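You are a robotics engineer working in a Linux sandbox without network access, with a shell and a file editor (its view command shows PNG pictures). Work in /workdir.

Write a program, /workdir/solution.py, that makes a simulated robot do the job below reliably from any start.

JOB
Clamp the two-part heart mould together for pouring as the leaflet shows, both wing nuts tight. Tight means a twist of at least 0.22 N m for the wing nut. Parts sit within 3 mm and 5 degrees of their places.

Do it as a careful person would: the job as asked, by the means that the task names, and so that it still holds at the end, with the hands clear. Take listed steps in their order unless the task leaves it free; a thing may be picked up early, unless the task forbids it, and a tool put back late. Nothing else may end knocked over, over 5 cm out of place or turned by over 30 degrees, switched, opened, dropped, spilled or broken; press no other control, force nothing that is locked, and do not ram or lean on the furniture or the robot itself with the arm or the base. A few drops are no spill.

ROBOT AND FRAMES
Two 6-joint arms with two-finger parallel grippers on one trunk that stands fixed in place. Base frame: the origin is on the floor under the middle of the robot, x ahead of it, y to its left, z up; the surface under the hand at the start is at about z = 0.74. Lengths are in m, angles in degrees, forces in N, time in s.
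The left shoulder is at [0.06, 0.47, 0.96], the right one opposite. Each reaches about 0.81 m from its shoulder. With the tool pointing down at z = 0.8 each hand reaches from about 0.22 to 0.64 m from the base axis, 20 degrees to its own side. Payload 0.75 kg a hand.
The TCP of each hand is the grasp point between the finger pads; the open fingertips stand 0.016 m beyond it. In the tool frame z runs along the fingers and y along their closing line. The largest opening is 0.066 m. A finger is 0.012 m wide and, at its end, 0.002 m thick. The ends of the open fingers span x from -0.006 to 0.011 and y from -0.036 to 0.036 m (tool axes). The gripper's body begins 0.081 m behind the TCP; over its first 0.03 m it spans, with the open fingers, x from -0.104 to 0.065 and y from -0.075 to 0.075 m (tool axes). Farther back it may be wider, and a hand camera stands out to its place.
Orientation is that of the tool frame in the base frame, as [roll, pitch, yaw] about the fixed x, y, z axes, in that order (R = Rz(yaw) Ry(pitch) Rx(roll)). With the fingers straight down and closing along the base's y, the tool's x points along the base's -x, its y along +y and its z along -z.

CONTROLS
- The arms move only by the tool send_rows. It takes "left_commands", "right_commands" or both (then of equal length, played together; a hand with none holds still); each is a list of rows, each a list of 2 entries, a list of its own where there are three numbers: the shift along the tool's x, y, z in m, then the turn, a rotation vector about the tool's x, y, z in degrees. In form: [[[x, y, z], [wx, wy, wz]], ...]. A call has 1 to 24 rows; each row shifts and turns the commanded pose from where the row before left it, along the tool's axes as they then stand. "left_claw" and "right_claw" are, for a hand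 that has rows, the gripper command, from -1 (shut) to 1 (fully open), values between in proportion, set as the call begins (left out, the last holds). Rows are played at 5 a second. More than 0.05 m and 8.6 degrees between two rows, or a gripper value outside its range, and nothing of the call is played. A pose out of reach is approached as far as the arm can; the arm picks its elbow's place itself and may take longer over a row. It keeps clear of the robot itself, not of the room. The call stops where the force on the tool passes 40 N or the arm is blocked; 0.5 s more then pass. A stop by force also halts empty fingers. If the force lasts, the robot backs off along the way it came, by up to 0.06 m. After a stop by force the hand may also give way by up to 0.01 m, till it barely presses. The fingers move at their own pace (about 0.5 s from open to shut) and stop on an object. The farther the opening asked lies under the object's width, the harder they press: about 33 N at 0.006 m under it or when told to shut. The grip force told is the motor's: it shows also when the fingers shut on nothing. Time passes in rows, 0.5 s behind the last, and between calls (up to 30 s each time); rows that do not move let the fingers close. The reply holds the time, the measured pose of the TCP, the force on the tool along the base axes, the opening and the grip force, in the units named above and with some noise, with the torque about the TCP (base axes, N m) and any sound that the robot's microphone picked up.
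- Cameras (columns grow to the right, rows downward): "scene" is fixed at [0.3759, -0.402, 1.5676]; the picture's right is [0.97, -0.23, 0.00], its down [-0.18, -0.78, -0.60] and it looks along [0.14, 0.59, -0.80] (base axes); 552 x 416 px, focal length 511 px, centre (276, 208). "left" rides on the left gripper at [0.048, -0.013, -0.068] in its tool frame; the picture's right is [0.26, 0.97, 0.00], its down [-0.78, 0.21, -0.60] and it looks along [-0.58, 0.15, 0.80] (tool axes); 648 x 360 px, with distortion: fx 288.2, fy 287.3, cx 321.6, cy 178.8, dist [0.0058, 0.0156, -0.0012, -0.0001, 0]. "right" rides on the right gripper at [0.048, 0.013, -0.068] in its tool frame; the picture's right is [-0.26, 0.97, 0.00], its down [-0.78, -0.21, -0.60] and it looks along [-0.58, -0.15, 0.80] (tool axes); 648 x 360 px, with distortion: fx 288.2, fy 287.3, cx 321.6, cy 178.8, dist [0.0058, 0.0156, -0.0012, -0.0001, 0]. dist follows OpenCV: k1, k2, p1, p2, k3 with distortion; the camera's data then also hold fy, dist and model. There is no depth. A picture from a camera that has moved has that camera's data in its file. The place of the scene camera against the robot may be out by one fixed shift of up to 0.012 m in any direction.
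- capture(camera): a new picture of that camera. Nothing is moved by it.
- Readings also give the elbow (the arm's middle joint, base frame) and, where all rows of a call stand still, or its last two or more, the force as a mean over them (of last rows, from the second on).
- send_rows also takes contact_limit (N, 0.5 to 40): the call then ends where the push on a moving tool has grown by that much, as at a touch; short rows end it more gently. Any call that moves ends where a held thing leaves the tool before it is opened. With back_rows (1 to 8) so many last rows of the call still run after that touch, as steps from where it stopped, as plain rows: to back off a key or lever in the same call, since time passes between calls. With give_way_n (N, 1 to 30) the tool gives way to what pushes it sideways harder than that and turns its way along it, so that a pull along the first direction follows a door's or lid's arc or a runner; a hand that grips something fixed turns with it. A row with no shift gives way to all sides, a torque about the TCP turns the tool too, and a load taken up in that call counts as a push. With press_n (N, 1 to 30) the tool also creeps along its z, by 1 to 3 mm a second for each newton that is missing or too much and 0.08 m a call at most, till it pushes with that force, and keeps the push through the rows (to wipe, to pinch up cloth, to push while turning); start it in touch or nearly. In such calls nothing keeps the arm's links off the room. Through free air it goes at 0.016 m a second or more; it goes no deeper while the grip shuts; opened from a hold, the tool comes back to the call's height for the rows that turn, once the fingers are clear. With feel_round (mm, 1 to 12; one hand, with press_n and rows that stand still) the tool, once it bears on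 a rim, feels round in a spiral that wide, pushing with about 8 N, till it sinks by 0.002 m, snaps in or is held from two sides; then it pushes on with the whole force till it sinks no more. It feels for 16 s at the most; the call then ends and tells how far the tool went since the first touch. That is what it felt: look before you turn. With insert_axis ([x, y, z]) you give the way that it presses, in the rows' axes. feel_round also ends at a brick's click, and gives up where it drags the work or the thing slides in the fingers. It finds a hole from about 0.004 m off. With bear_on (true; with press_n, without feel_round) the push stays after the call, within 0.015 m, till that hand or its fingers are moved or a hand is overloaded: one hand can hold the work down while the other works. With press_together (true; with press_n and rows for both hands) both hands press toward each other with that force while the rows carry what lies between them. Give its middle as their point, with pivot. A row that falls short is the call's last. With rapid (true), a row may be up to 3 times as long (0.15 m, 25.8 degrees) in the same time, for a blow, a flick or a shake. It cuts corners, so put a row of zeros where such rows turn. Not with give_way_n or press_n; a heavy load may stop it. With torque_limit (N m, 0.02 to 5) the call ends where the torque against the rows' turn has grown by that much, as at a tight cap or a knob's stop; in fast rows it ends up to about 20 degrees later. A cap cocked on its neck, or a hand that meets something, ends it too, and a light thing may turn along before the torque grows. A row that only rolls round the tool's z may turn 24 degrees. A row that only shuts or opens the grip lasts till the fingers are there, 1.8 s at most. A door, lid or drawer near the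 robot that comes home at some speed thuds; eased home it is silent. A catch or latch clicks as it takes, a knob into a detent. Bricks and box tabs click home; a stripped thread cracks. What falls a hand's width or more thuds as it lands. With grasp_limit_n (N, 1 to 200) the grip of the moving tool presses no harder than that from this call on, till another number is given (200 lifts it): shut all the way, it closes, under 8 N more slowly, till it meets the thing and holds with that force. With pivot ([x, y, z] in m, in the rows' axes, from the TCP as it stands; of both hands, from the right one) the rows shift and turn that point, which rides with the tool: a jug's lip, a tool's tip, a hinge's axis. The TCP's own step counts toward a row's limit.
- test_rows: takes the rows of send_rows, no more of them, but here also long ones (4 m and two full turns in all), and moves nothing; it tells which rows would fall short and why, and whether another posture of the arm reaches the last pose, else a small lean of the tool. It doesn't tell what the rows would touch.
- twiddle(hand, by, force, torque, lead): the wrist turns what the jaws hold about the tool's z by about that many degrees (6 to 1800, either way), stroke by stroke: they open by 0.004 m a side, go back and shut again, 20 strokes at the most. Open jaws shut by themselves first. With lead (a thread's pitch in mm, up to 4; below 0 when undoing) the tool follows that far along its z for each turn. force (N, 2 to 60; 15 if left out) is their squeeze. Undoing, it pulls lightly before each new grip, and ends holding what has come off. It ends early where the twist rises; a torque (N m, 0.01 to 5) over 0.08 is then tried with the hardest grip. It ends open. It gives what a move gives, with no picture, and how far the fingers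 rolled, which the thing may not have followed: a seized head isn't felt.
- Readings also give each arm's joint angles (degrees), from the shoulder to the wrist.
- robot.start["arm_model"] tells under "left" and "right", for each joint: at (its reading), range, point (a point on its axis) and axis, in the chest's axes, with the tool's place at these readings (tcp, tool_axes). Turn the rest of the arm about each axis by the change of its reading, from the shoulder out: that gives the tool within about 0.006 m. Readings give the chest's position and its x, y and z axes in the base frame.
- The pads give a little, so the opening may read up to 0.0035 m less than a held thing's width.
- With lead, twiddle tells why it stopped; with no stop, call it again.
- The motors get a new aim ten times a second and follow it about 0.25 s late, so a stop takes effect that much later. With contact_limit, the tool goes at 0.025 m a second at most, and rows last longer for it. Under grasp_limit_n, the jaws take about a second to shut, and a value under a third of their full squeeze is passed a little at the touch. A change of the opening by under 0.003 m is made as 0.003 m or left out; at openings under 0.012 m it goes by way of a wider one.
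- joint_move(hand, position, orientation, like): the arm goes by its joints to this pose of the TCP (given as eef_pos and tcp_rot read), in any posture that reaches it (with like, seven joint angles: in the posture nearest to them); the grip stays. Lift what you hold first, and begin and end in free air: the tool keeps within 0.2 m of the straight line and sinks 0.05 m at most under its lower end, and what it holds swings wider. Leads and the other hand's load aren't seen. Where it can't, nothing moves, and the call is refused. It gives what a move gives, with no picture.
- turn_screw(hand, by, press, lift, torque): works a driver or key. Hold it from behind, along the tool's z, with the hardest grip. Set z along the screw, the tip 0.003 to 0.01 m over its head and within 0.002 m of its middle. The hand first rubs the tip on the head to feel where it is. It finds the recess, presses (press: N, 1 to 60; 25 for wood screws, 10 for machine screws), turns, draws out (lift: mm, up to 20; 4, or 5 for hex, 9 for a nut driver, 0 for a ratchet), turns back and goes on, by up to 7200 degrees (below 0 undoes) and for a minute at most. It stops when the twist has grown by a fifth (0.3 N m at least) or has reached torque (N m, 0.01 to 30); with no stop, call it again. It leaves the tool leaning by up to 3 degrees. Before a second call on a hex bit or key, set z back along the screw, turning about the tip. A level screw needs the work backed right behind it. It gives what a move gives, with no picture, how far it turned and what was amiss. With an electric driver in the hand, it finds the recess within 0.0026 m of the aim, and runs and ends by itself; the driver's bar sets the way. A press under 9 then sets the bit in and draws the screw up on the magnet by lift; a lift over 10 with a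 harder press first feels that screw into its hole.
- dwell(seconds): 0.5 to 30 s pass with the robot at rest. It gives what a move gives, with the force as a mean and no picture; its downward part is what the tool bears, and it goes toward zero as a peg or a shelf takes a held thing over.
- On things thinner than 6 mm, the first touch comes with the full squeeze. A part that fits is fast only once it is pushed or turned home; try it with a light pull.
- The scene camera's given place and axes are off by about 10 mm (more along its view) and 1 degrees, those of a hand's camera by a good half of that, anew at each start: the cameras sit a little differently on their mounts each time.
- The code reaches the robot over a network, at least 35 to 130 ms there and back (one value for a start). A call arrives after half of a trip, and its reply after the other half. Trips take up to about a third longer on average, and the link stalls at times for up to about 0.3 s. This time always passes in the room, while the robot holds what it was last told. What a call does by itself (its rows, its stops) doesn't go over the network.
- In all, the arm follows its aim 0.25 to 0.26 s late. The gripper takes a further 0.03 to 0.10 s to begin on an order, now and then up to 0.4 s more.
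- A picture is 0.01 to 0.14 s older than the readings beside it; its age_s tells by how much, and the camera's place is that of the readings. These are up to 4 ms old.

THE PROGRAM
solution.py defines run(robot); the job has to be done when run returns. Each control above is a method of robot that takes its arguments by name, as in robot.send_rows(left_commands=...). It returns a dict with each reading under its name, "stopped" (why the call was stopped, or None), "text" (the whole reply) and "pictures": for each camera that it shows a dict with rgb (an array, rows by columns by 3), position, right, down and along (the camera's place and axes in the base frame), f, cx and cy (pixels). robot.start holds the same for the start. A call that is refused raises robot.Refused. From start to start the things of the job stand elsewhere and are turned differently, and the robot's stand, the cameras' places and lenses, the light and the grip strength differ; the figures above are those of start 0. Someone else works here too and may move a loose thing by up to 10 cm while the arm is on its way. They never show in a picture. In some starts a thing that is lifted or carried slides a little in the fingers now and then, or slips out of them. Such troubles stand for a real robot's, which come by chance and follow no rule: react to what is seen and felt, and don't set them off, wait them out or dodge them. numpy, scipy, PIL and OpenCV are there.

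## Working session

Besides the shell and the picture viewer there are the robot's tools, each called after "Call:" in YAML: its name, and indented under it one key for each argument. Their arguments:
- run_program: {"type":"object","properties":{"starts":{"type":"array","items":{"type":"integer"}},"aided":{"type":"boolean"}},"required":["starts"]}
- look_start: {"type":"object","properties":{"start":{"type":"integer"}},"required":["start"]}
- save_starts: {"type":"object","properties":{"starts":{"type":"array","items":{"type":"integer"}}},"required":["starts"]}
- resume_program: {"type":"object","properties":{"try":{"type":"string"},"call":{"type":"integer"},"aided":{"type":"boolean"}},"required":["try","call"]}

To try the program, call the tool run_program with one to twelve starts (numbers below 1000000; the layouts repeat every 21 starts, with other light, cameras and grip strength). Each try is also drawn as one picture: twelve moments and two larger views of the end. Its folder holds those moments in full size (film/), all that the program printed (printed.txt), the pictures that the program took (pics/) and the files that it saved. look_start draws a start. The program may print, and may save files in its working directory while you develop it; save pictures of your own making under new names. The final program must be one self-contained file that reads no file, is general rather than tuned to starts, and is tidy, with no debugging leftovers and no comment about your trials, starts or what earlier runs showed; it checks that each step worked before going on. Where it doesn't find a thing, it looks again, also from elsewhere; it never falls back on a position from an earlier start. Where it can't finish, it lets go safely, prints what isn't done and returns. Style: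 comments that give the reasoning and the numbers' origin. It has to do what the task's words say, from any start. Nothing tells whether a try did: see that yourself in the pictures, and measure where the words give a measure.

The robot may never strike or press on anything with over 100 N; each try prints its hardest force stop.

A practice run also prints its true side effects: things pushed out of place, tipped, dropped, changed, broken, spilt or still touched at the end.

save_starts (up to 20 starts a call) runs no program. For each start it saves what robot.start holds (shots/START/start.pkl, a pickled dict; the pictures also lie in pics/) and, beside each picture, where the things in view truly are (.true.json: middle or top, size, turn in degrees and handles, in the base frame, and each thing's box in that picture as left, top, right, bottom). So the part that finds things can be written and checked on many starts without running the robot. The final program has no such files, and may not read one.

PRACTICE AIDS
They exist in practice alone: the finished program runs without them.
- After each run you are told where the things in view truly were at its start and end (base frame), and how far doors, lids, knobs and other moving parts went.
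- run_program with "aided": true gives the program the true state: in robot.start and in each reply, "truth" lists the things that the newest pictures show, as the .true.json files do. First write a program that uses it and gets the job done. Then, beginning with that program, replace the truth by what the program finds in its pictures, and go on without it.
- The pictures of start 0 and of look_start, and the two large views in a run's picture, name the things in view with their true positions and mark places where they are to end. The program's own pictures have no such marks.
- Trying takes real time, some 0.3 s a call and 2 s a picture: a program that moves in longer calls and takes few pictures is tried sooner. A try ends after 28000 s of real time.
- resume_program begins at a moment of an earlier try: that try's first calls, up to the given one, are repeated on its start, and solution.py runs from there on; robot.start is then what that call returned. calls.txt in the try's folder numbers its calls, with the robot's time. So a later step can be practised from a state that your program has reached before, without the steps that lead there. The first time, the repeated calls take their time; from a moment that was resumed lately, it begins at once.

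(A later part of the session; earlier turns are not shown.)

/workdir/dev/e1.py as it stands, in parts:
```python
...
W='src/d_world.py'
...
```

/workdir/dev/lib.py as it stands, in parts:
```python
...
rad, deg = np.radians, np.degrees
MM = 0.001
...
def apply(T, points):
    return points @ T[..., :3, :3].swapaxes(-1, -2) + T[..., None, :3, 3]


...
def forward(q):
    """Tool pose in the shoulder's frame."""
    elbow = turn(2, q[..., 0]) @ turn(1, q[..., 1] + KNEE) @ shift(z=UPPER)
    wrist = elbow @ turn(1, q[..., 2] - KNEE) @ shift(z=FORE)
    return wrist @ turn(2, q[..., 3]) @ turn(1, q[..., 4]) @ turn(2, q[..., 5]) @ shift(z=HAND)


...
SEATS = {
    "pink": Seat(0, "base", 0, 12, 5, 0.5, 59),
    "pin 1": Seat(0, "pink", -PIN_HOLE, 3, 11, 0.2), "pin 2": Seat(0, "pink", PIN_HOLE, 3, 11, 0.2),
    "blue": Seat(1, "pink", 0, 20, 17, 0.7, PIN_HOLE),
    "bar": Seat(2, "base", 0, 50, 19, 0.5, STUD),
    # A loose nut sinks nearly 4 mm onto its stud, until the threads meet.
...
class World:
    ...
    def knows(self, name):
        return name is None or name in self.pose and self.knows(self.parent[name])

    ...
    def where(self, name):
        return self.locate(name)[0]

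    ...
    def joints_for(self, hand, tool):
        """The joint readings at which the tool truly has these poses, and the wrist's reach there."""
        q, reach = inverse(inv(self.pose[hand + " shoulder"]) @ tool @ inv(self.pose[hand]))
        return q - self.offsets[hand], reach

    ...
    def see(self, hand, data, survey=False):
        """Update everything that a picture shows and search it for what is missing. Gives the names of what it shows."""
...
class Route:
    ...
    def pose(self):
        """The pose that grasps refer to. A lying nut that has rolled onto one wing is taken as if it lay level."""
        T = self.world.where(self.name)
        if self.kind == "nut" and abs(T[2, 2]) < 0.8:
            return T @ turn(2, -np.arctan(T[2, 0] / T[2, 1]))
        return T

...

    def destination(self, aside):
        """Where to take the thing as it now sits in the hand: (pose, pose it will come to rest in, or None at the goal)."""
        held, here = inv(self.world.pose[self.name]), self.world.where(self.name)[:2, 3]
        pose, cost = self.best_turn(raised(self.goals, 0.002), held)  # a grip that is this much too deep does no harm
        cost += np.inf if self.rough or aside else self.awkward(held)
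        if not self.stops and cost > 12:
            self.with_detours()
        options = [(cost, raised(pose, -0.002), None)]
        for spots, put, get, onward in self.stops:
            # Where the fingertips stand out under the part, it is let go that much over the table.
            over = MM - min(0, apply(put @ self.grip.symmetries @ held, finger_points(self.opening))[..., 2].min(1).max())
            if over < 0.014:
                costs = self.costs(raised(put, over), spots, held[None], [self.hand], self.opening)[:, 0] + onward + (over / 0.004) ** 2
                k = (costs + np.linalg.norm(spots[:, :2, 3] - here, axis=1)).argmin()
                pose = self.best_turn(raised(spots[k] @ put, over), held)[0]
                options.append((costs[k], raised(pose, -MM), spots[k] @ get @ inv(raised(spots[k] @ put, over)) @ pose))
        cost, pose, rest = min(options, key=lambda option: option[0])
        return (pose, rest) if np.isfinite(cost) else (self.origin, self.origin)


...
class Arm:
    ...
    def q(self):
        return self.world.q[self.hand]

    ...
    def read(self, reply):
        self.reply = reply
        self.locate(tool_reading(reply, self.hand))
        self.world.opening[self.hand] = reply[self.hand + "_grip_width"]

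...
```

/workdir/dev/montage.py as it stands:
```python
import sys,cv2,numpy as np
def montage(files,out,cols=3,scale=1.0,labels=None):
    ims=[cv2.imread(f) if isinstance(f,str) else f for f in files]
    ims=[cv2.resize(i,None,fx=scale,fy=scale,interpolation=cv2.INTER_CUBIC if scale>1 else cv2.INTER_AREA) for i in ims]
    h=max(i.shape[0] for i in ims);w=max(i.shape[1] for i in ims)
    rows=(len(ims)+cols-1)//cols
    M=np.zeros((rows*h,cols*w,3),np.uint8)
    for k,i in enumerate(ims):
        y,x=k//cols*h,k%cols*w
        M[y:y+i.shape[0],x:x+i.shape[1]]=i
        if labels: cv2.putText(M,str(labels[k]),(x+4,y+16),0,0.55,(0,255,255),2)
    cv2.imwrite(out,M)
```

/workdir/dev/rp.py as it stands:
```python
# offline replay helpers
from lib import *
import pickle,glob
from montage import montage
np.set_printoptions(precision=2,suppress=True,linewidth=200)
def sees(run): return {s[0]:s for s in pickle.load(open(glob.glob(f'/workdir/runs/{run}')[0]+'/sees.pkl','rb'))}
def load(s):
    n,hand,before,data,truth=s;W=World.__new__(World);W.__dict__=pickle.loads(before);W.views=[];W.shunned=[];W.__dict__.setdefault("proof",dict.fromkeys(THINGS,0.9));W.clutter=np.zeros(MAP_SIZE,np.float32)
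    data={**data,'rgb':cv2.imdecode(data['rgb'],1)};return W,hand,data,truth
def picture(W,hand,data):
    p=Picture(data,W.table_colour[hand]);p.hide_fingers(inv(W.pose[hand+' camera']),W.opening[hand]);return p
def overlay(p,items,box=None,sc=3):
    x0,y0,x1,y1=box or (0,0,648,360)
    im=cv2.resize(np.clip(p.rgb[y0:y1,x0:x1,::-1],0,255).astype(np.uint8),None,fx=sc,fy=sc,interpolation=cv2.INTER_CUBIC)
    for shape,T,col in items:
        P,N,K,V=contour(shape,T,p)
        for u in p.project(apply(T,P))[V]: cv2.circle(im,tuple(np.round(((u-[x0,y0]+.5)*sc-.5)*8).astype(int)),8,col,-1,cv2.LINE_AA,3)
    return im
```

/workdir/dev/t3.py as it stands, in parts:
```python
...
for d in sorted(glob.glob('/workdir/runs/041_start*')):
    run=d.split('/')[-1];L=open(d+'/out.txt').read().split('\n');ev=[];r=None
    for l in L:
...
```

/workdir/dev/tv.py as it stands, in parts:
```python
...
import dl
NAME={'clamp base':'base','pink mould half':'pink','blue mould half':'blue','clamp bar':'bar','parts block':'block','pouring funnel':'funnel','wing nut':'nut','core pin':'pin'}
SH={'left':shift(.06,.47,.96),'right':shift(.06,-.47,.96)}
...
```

View /workdir/view/a.png

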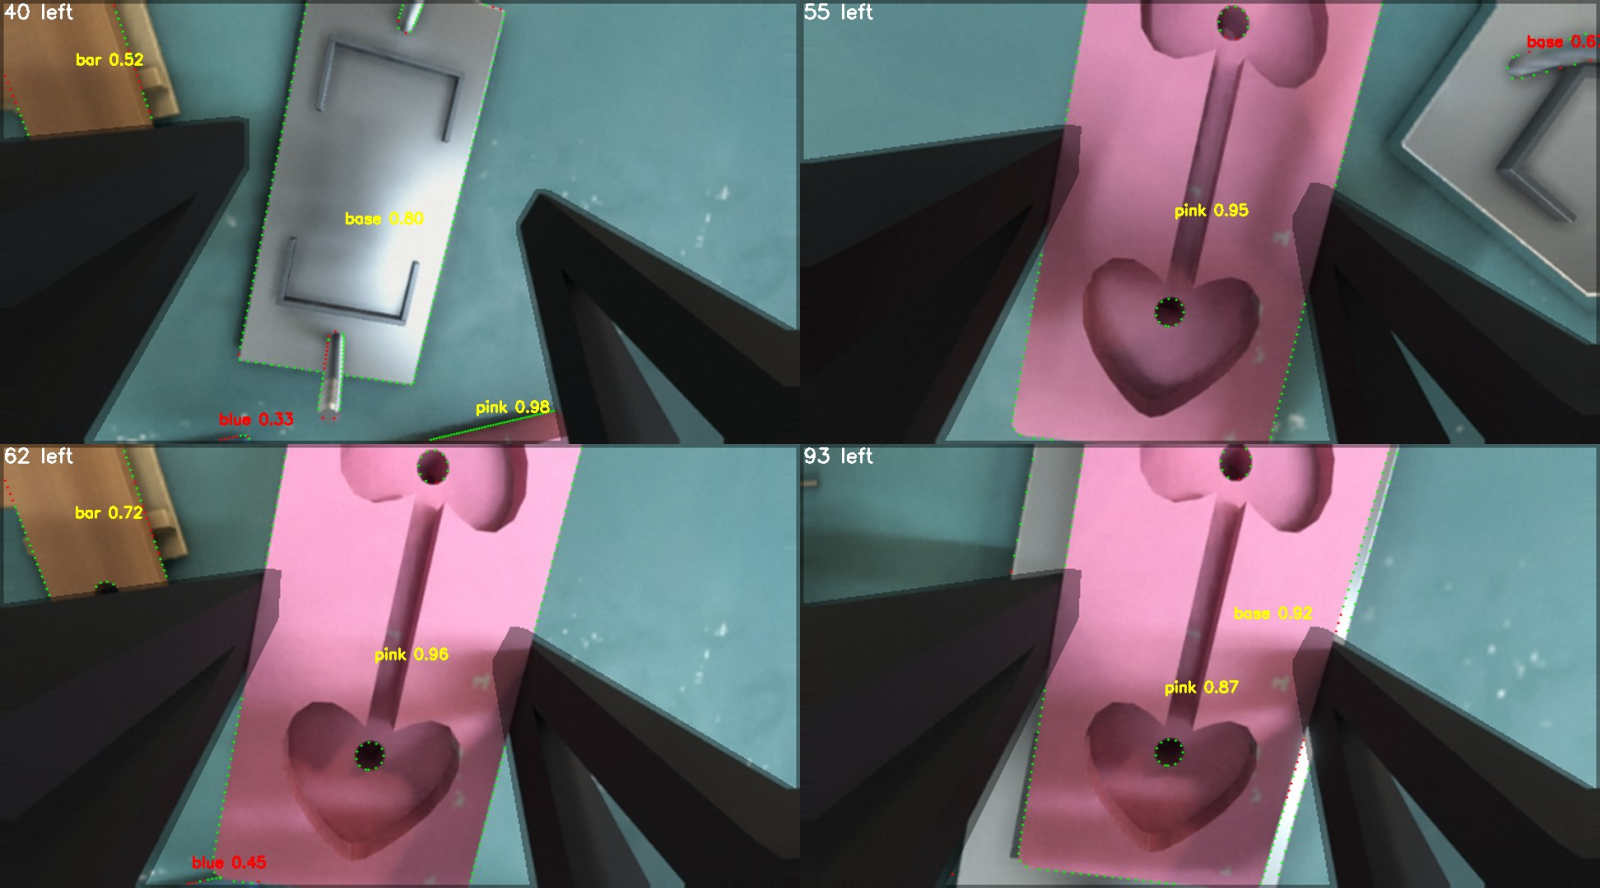

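```bash
cd /workdir/dev; cat > t4.py <<'EOF'
# relative error (held slab - host) at the look before the first settle
from rp import *
NAME = {'clamp base': 'base', 'pink mould half': 'pink', 'blue mould half': 'blue', 'clamp bar': 'bar'}
CEN = dict(base=34.5, pink=10, blue=9, bar=4)
rows=[]
for d in sorted(glob.glob('/workdir/runs/03[79]_start*')+glob.glob('/workdir/runs/042_start*')):
    run=d.split('/')[-1];L=open(d+'/out.txt').read().split('\n');ev=[];k=None
    for l in L:
        w=l.split()
        if len(w)<3: continue
        if w[1]=='route': name=w[2]
        if w[1]=='destination': k=0 if w[-1]=='True' and name in('pink','blue','bar') else None;feel=0
        if w[1]=='see' and k is not None:
            k+=1
            if k==2: ev.append([int(w[0]),name,0,None])
        if w[1]=='feel' and k is not None and k==2: ev[-1][2]+=1
        if w[1]=='left' and k is not None and ev and ev[-1][3] is None: ev[-1][3]=(float(w[2]),float(w[4]))
    S=sees(run);keys=sorted(S)
    for n,name,feel,res in ev:
        tr={}
        for m in keys:
            if m<=n:
                for t in S[m][4]:
                    if t['name'] in NAME: tr[NAME[t['name']]]=np.array(t['centre'])
        nx=keys[keys.index(n)+1];W=load(S[nx])[0];W0,h,data,_=load(S[n]);W0.see(h,data);W=W0
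        host=SEATS[name].host
        if not W.knows(name) or W.parent[name]!=h: continue
        e=[apply(W.where(m),np.array([[0,0,CEN[m]*MM]]))[0]-tr[m] for m in (name,host)];rel=(e[0]-e[1])*1e3
        T=W.where(h);r=(T-W.pose[h+' shoulder'])[:3,3]*[1,1,0];r/=np.linalg.norm(r);t=np.cross([0,0,1],r)
        rows.append(dict(run=run,n=n,name=name,h=h,rel=rel,q=W.q[h],T=T,sh=W.pose[h+' shoulder'],feel=feel,res=res,X=W.where(name)))
        print(run,n,name,h[0],f'reach {W.joints_for(h,T)[1]:.3f} lean r {deg(np.arcsin(T[:3,2]@r)):3.0f} t {deg(np.arcsin(T[:3,2]@t)):3.0f}','rtz',np.array([rel@r,rel@t,rel[2]]).round(1),'xy',(rel@W.where(name)[:3,:2]).round(1),feel,res)
pickle.dump(rows,open('t4.pkl','wb'))
EOF
OMP_NUM_THREADS=1 timeout 550 python3 t4.py | sort -k3,3 -k6,6
```

```text
037_start144 288 bar l reach 0.389 lean r   3 t   4 rtz [-0.8 -0.2  0.8] xy [ 0.6 -0.6] 6 (0.2, 0.3)
039_start156 331 bar r reach 0.421 lean r  14 t   1 rtz [-0.7  0.6  0.6] xy [-0.7  0.6] 6 (-0.8, 0.4)
037_start136 225 bar r reach 0.461 lean r  20 t  14 rtz [-1.3 -1.2  1.1] xy [1.7 0.2] 6 (0.2, 1.9)
042_start73 238 bar r reach 0.462 lean r  20 t  15 rtz [-1.5 -0.2 -0.2] xy [ 1.3 -0.7] 6 (2.1, 4.5)
037_start128 310 bar r reach 0.464 lean r  28 t  20 rtz [ 0.5 -0.2  0.1] xy [-0.3  0.5] 6 (1.5, 1.3)
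037_start133 327 bar r reach 0.469 lean r  18 t -17 rtz [-1.   0.5  0.1] xy [1.  0.4] 6 (0.1, 0.8)
037_start145 570 bar r reach 0.472 lean r  -0 t  -0 rtz [0.6 0.7 1.2] xy [0.4 0.9] 6 (-0.3, 1.4)
039_start175 297 bar r reach 0.473 lean r  16 t -17 rtz [-0.7  0.2  0.5] xy [0.6 0.4] 6 (0.2, 0.1)
039_start151 616 bar r reach 0.475 lean r  -0 t  -1 rtz [ 0.3 -0.7  0.5] xy [ 0.8 -0.1] 6 (0.0, 1.0)
042_start65 328 bar r reach 0.475 lean r  24 t  16 rtz [-0.6 -0.3  0.1] xy [ 0.6 -0.1] 6 (-0.1, 0.9)
039_start166 345 bar r reach 0.487 lean r  -5 t   1 rtz [1.1 0.7 0.1] xy [0.8 1. ] 6 (-0.6, -0.1)
042_start68 268 bar r reach 0.508 lean r  14 t  -6 rtz [ 0.4 -0.3  0.3] xy [ 0.5 -0.1] 6 (0.1, 0.7)
039_start179 308 bar r reach 0.516 lean r   0 t  -1 rtz [-0.8 -0.4  0.6] xy [0.1 0.9] 6 (-0.2, 1.0)
039_start162 304 bar r reach 0.520 lean r  -0 t  -0 rtz [0.2 0.  0.6] xy [ 0.1 -0.2] 6 (0.2, 0.7)
042_start74 451 bar r reach 0.522 lean r   0 t  -1 rtz [-0.4 -0.5  0.8] xy [ 0.2 -0.6] 6 (0.1, 0.9)
037_start142 503 bar r reach 0.531 lean r  16 t -20 rtz [-0.3  0.   1.1] xy [-0.2 -0.3] 6 (-0.2, 2.5)
039_start168 335 bar l reach 0.536 lean r   4 t  -4 rtz [ 0.1 -1.   0.3] xy [-0.8  0.5] 6 (0.7, 1.0)
042_start63 483 bar l reach 0.536 lean r   3 t  -4 rtz [-0.1 -0.7  0.7] xy [-0.5  0.6] 6 (0.6, 1.0)
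037_start127 275 bar l reach 0.539 lean r   0 t  -0 rtz [ 0.3 -1.1  0.2] xy [-0.  -1.2] 6 (0.8, 0.9)
037_start140 256 bar l reach 0.540 lean r  15 t   3 rtz [-0.5 -0.6  0.3] xy [-0.6 -0.5] 6 (0.3, 0.6)
042_start64 280 bar l reach 0.540 lean r   0 t   0 rtz [ 0.2 -0.2  0.4] xy [ 0.1 -0.2] 6 (-0.1, -0.0)
037_start131 258 bar r reach 0.541 lean r  14 t  -6 rtz [ 0.  -0.8  0.9] xy [ 0.4 -0.8] 6 (0.0, 0.2)
039_start153 253 bar l reach 0.542 lean r  10 t -26 rtz [-0.1  0.4  0.4] xy [ 0.4 -0.1] 6 (0.8, 1.4)
042_start66 381 bar r reach 0.542 lean r  23 t  18 rtz [-0.3  0.1  0.2] xy [ 0.2 -0.3] 6 (1.0, 0.7)
042_start69 249 bar l reach 0.542 lean r  10 t -22 rtz [-0.6 -0.3  0.6] xy [-0.   0.6] 6 (-0.3, 0.5)
042_start79 367 bar r reach 0.542 lean r   6 t  -8 rtz [-0.3 -0.2  0.7] xy [ 0.  -0.3] 6 (0.3, 0.3)
037_start129 341 bar r reach 0.543 lean r  22 t  18 rtz [-0.1  0.7  0.8] xy [-0.4 -0.6] 6 (0.5, 0.8)
039_start167 260 bar l reach 0.545 lean r   1 t  -5 rtz [-0.1 -0.5  0.9] xy [-0.4  0.3] 6 (0.9, 2.0)
037_start142 554 bar r reach 0.546 lean r  10 t -13 rtz [-0.6  1.3 -0.1] xy [ 1.4 -0.3] 6 (-0.0, 0.7)
042_start83 311 bar l reach 0.547 lean r   1 t  -6 rtz [0.8 0.4 0.5] xy [-0.1  0.9] 6 (-0.1, 1.1)
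037_start128 357 bar r reach 0.550 lean r  13 t   8 rtz [-0.3  0.1 -0.2] xy [ 0.1 -0.2] 6 (0.1, 1.1)
039_start164 369 bar r reach 0.558 lean r   7 t  13 rtz [-0.5  0.5  1. ] xy [-0.2 -0.7] 6 (0.6, 1.2)
039_start155 328 bar r reach 0.562 lean r   2 t -10 rtz [0.1 0.2 0.3] xy [ 0.2 -0.2] 6 (0.2, 2.3)
039_start160 420 bar r reach 0.562 lean r  21 t  14 rtz [-0.  -0.2  0.9] xy [0.1 0.2] 6 (1.5, 2.6)
042_start71 248 bar r reach 0.564 lean r   3 t -10 rtz [-0.6  0.5  0.1] xy [0.6 0.4] 6 (-0.3, 1.6)
037_start138 414 bar r reach 0.566 lean r   8 t -19 rtz [-0.1  0.3  0.5] xy [ 0.3 -0. ] 6 (0.8, 1.2)
037_start144 241 blue l reach 0.437 lean r  -9 t -13 rtz [0.3 0.3 1.4] xy [ 0.4 -0.1] 0 (0.9, 1.0)
039_start151 365 blue r reach 0.452 lean r   9 t -13 rtz [-12.9  -6.9   0.8] xy [ -1.2 -14.6] 14 (10.9, 11.4)
039_start151 525 blue r reach 0.459 lean r   3 t  -5 rtz [ 0.3 -0.2  1. ] xy [-0.3 -0.2] 9 (0.8, 1.2)
037_start145 493 blue r reach 0.460 lean r   3 t  -1 rtz [-0.1  0.5  0.9] xy [-0.2  0.5] 0 (1.0, 0.8)
039_start166 269 blue r reach 0.467 lean r   0 t  -0 rtz [0.9 0.8 1. ] xy [0.6 1. ] 0 (0.5, 0.9)
037_start145 382 blue r reach 0.468 lean r   0 t   0 rtz [-0.   0.8  0.6] xy [-0.3  0.7] 3 (3.0, 5.1)
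039_start151 248 blue r reach 0.475 lean r   3 t  -5 rtz [-13.8  -8.6   1.1] xy [ -0.4 -16.3] 14 (14.1, 17.2)
042_start74 349 blue r reach 0.482 lean r  11 t -17 rtz [-0.7 -0.2  0.9] xy [-0.2 -0.7] 0 (0.2, 0.8)
042_start64 206 blue l reach 0.505 lean r   9 t   4 rtz [-0.1 -0.3  0.9] xy [-0.2 -0.2] 0 (1.0, 0.8)
037_start136 178 blue l reach 0.508 lean r   5 t  -2 rtz [ 0.3 -0.4  1.3] xy [-0.4  0.2] 0 (1.2, 0.9)
039_start175 250 blue r reach 0.509 lean r  15 t -13 rtz [-0.3  0.9  0.1] xy [-0.8  0.4] 0 (0.3, 0.6)
037_start133 254 blue r reach 0.511 lean r  15 t -14 rtz [-1.4 -0.1  1.2] xy [-0.9 -1. ] 14 (11.0, 12.0)
039_start156 245 blue r reach 0.530 lean r -10 t   0 rtz [-0.9  0.4  0.1] xy [-0.8  0.4] 7 (0.1, 0.2)
039_start168 253 blue l reach 0.533 lean r   4 t  -3 rtz [ 1.  -0.4  0.7] xy [-1.  -0.5] 1 (1.0, 0.9)
042_start73 193 blue l reach 0.533 lean r  -0 t  -0 rtz [0.  0.1 0.8] xy [-0.   0.1] 2 (0.3, 0.4)
042_start63 397 blue l reach 0.535 lean r   4 t  -4 rtz [-1.3 -0.4  0.2] xy [0.6 1.2] 7 (0.3, 0.7)
042_start63 313 blue l reach 0.537 lean r   3 t  -4 rtz [-0.3  0.7  0.9] xy [ 0.7 -0.2] 14 (5.4, 6.1)
037_start127 194 blue l reach 0.539 lean r   0 t  -0 rtz [ 0.2  0.2 -0.1] xy [0.2 0.1] 0 (0.5, 0.5)
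037_start140 174 blue l reach 0.540 lean r  15 t   3 rtz [-0.9  0.   0.2] xy [-0.8  0.2] 0 (0.6, 0.6)
039_start167 184 blue l reach 0.544 lean r   2 t  -5 rtz [ 0.4 -0.1  1.1] xy [-0.2 -0.3] 0 (0.9, 0.7)
037_start142 422 blue r reach 0.545 lean r   3 t  -5 rtz [0.  1.1 0.8] xy [ 0.9 -0.7] 0 (0.4, 0.4)
042_start83 232 blue l reach 0.545 lean r   2 t  -5 rtz [-0.  -0.2  0.3] xy [-0.2  0.1] 0 (0.6, 0.7)
042_start65 225 blue r reach 0.546 lean r  12 t   8 rtz [-0.5 -0.   0.3] xy [ 0.5 -0.3] 8 (2.4, 4.2)
042_start79 233 blue r reach 0.550 lean r   3 t  -4 rtz [-0.1  0.2  1.2] xy [-0.2  0.1] 0 (-0.1, 0.5)
037_start138 327 blue l reach 0.551 lean r  15 t  13 rtz [ 0.6 -0.5  0.3] xy [-0.1  0.7] 6 (1.0, 0.8)
039_start164 261 blue r reach 0.553 lean r   8 t  14 rtz [0.2 0.2 0.4] xy [-0.2  0.1] 0 (1.2, 1.6)
037_start138 189 blue l reach 0.554 lean r  15 t  14 rtz [ 0.5 -0.2  0.9] xy [-0.2  0.4] 14 (4.8, 7.1)
039_start162 220 blue l reach 0.556 lean r  15 t   3 rtz [-1.6 -0.3  0.3] xy [-1.6  0. ] 3 (0.3, 0.0)
042_start74 170 blue l reach 0.557 lean r  14 t  22 rtz [-0.7  1.   0.9] xy [0.5 1.1] 14 (10.3, 11.6)
037_start128 266 blue l reach 0.558 lean r  14 t -14 rtz [0.2 0.2 0.8] xy [-0.  -0.3] 0 (0.8, 1.0)
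039_start155 242 blue r reach 0.560 lean r   2 t -11 rtz [-0.7  0.3  0.2] xy [0.4 0.6] 4 (0.7, 1.4)
039_start179 179 blue l reach 0.560 lean r  13 t  22 rtz [-0.3 -1.1  0.2] xy [-1.1 -0.3] 14 (12.1, 12.6)
042_start65 168 blue l reach 0.562 lean r  14 t -14 rtz [0.1 0.  1. ] xy [-0.  -0.1] 8 (1.9, 2.4)
039_start155 197 blue l reach 0.566 lean r  18 t  10 rtz [0.5 0.5 0.4] xy [-0.6 -0.2] 0 (1.0, 1.8)
039_start153 181 blue l reach 0.567 lean r   7 t -13 rtz [-0.2  0.8  0.6] xy [ 0.8 -0.2] 0 (0.6, 0.4)
042_start71 173 blue l reach 0.567 lean r  17 t  10 rtz [-0.4  0.4  1. ] xy [ 0.1 -0.5] 0 (0.9, 1.1)
042_start66 334 blue r reach 0.568 lean r  24 t  18 rtz [ 0.1 -0.1  0.4] xy [-0.   0.1] 0 (0.7, 1.9)
042_start69 207 blue l reach 0.568 lean r   7 t -13 rtz [-0.5 -0.6  1.2] xy [-0.3  0.7] 0 (1.0, 0.8)
037_start129 266 blue r reach 0.569 lean r  24 t  18 rtz [ 0.7 -0.5  0.8] xy [-0.2  0.8] 0 (0.8, 1.4)
042_start76 728 blue l reach 0.575 lean r  18 t -29 rtz [-0.6  0.2  1. ] xy [0.5 0.4] 14 (9.0, 11.3)
037_start131 178 blue l reach 0.583 lean r  -0 t   6 rtz [-1.   0.8  1.5] xy [-0.8 -1.1] 0 (1.5, 1.9)
042_start68 181 blue l reach 0.587 lean r   0 t   5 rtz [-0.4  1.4  0.9] xy [-1.4 -0.5] 5 (0.8, 0.9)
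042_start76 571 blue l reach 0.592 lean r  14 t -21 rtz [-0.5  1.3  0.8] xy [-1.3  0.3] 14 (11.9, 11.8)
039_start160 293 blue l reach 0.594 lean r  14 t -21 rtz [0.3 1.1 0.6] xy [-0.8  0.8] 0 (1.0, 1.0)
037_start144 48 pink l reach 0.396 lean r   1 t   0 rtz [ 0.5 -1.   0.9] xy [-0.5 -1. ] 0 (1.3, 1.5)
039_start166 108 pink r reach 0.463 lean r   0 t  -0 rtz [0.2 0.9 1.3] xy [-0.1  0.9] 0 (1.4, 2.0)
037_start145 78 pink r reach 0.465 lean r  -0 t   0 rtz [0.1 0.7 0.9] xy [-0.2  0.7] 0 (1.4, 1.7)
039_start151 81 pink r reach 0.465 lean r   0 t   0 rtz [-0.3 -0.7  0.9] xy [-0.4  0.6] 1 (1.0, 1.6)
039_start175 94 pink r reach 0.493 lean r  18 t -17 rtz [-0.6 -0.2  0.1] xy [0.3 0.5] 0 (1.4, 1.9)
037_start133 81 pink r reach 0.494 lean r  18 t -17 rtz [-0.1 -0.7  0.3] xy [-0.4  0.5] 0 (1.0, 2.1)
037_start136 48 pink l reach 0.527 lean r  -0 t   0 rtz [ 0.2 -0.3  1.2] xy [ 0.3 -0.2] 0 (1.7, 1.6)
039_start156 79 pink r reach 0.528 lean r -10 t  -1 rtz [-0.3  0.3  0.6] xy [-0.3  0.3] 0 (1.1, 2.0)
042_start73 46 pink l reach 0.529 lean r  -0 t   0 rtz [ 0.3 -0.3  1.2] xy [ 0.4 -0.1] 0 (1.5, 1.6)
042_start79 79 pink r reach 0.531 lean r   6 t  -8 rtz [ 0.1 -1.1  1.1] xy [-0.9  0.5] 0 (1.6, 1.6)
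037_start127 48 pink l reach 0.535 lean r   0 t  -0 rtz [-0.4 -0.5  0.7] xy [-0.6 -0.3] 0 (1.2, 1.6)
042_start64 74 pink l reach 0.538 lean r  -0 t   0 rtz [ 0.3 -0.9  0.7] xy [-0. -1.] 0 (1.3, 1.6)
037_start142 79 pink r reach 0.543 lean r   3 t  -4 rtz [0.4 0.4 0.8] xy [ 0.1 -0.5] 3 (2.9, 3.8)
037_start126 48 pink l reach 0.545 lean r  -0 t  -0 rtz [ 0.6 -0.1  1.3] xy [-0.5 -0.3] 14 (3.8, 8.0)
042_start63 48 pink l reach 0.545 lean r   0 t  -0 rtz [ 0.3 -0.9  1.1] xy [-0.8  0.3] 0 (2.3, 2.7)
039_start167 48 pink l reach 0.546 lean r  -0 t   1 rtz [ 1.2 -0.2  1.1] xy [-0.6 -1. ] 0 (1.9, 2.4)
039_start168 48 pink l reach 0.547 lean r  -0 t  -0 rtz [ 0.1 -0.5  1.1] xy [-0.5  0.3] 0 (1.7, 1.7)
042_start83 92 pink l reach 0.547 lean r   0 t  -0 rtz [ 0.2 -0.1  1.5] xy [-0.1 -0.2] 0 (1.7, 1.9)
039_start162 64 pink l reach 0.549 lean r  16 t   3 rtz [1.1 0.5 0.9] xy [-1.2 -0.2] 0 (1.9, 2.4)
037_start140 48 pink l reach 0.555 lean r  10 t   2 rtz [-1.6 -0.7  1.2] xy [-1.7 -0.3] 0 (2.9, 3.1)
039_start164 49 pink l reach 0.556 lean r  24 t  -8 rtz [0.3 0.2 1.4] xy [-0.3 -0.3] 0 (2.0, 2.4)
042_start65 49 pink l reach 0.557 lean r  15 t -15 rtz [-0.3  0.6  1.2] xy [ 0.6 -0.3] 0 (1.7, 2.6)
037_start128 50 pink l reach 0.559 lean r  14 t -15 rtz [-0.9  1.4  0.7] xy [ 1.7 -0.4] 14 (4.5, 7.7)
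037_start138 65 pink l reach 0.563 lean r  11 t  10 rtz [-0.9  0.1  0.8] xy [ 0.6 -0.7] 0 (1.5, 1.6)
042_start71 49 pink l reach 0.563 lean r  18 t  10 rtz [ 0.4 -0.2  1.7] xy [-0.2  0.4] 0 (1.9, 1.7)
039_start179 47 pink l reach 0.564 lean r  11 t  17 rtz [0.6 0.8 2. ] xy [-1.   0.1] 9 (2.0, 3.0)
042_start66 95 pink r reach 0.564 lean r  24 t  18 rtz [ 2.5  3.6 -0.3] xy [-4.2 -1.3] 8 (3.2, 7.6)
039_start155 48 pink l reach 0.565 lean r  18 t   9 rtz [-0.5  0.4  1.2] xy [ 0.3 -0.6] 14 (4.1, 4.7)
042_start74 47 pink l reach 0.565 lean r  10 t  18 rtz [0.7 0.9 2.2] xy [-1.1  0.2] 0 (2.8, 2.5)
039_start153 48 pink l reach 0.566 lean r   6 t -14 rtz [-0.2 -0.1  1.8] xy [-0.   0.2] 0 (1.9, 2.1)
037_start129 96 pink r reach 0.567 lean r  23 t  19 rtz [1.1 1.1 1.1] xy [-1.6 -0.1] 0 (1.3, 2.7)
042_start69 48 pink l reach 0.568 lean r   7 t -14 rtz [ 0.3 -0.3  2. ] xy [-0.4 -0.2] 8 (1.8, 2.3)
042_start76 438 pink l reach 0.579 lean r  16 t -26 rtz [-0.2  0.4  1.5] xy [ 0.5 -0. ] 0 (3.1, 3.3)
037_start131 46 pink l reach 0.581 lean r   0 t   5 rtz [0.  0.4 2.2] xy [-0.4 -0. ] 1 (2.2, 2.9)
042_start68 47 pink l reach 0.584 lean r   1 t   6 rtz [ 0.4 -0.1  1.1] xy [0.1 0.4] 1 (1.8, 2.5)
042_start76 284 pink l reach 0.584 lean r  15 t -25 rtz [-2.9  0.5  0.8] xy [1.9 2.2] 14 (5.5, 9.0)
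042_start76 68 pink l reach 0.585 lean r  16 t -25 rtz [-0.3  1.2  1.6] xy [ 1.2 -0.4] 14 (6.3, 10.3)
039_start160 51 pink l reach 0.588 lean r  16 t -25 rtz [-0.8  1.4  1.1] xy [ 1.6 -0.1] 14 (5.0, 9.2)
```

```bash
cd /workdir; wc -l dev/src/*.py
```

```text
   129 dev/src/a_geom.py
   116 dev/src/b_models.py
   243 dev/src/c_vision.py
   468 dev/src/d_world.py
   309 dev/src/e_plan.py
   245 dev/src/f_arm.py
   489 dev/src/g_job.py
  1999 total
```

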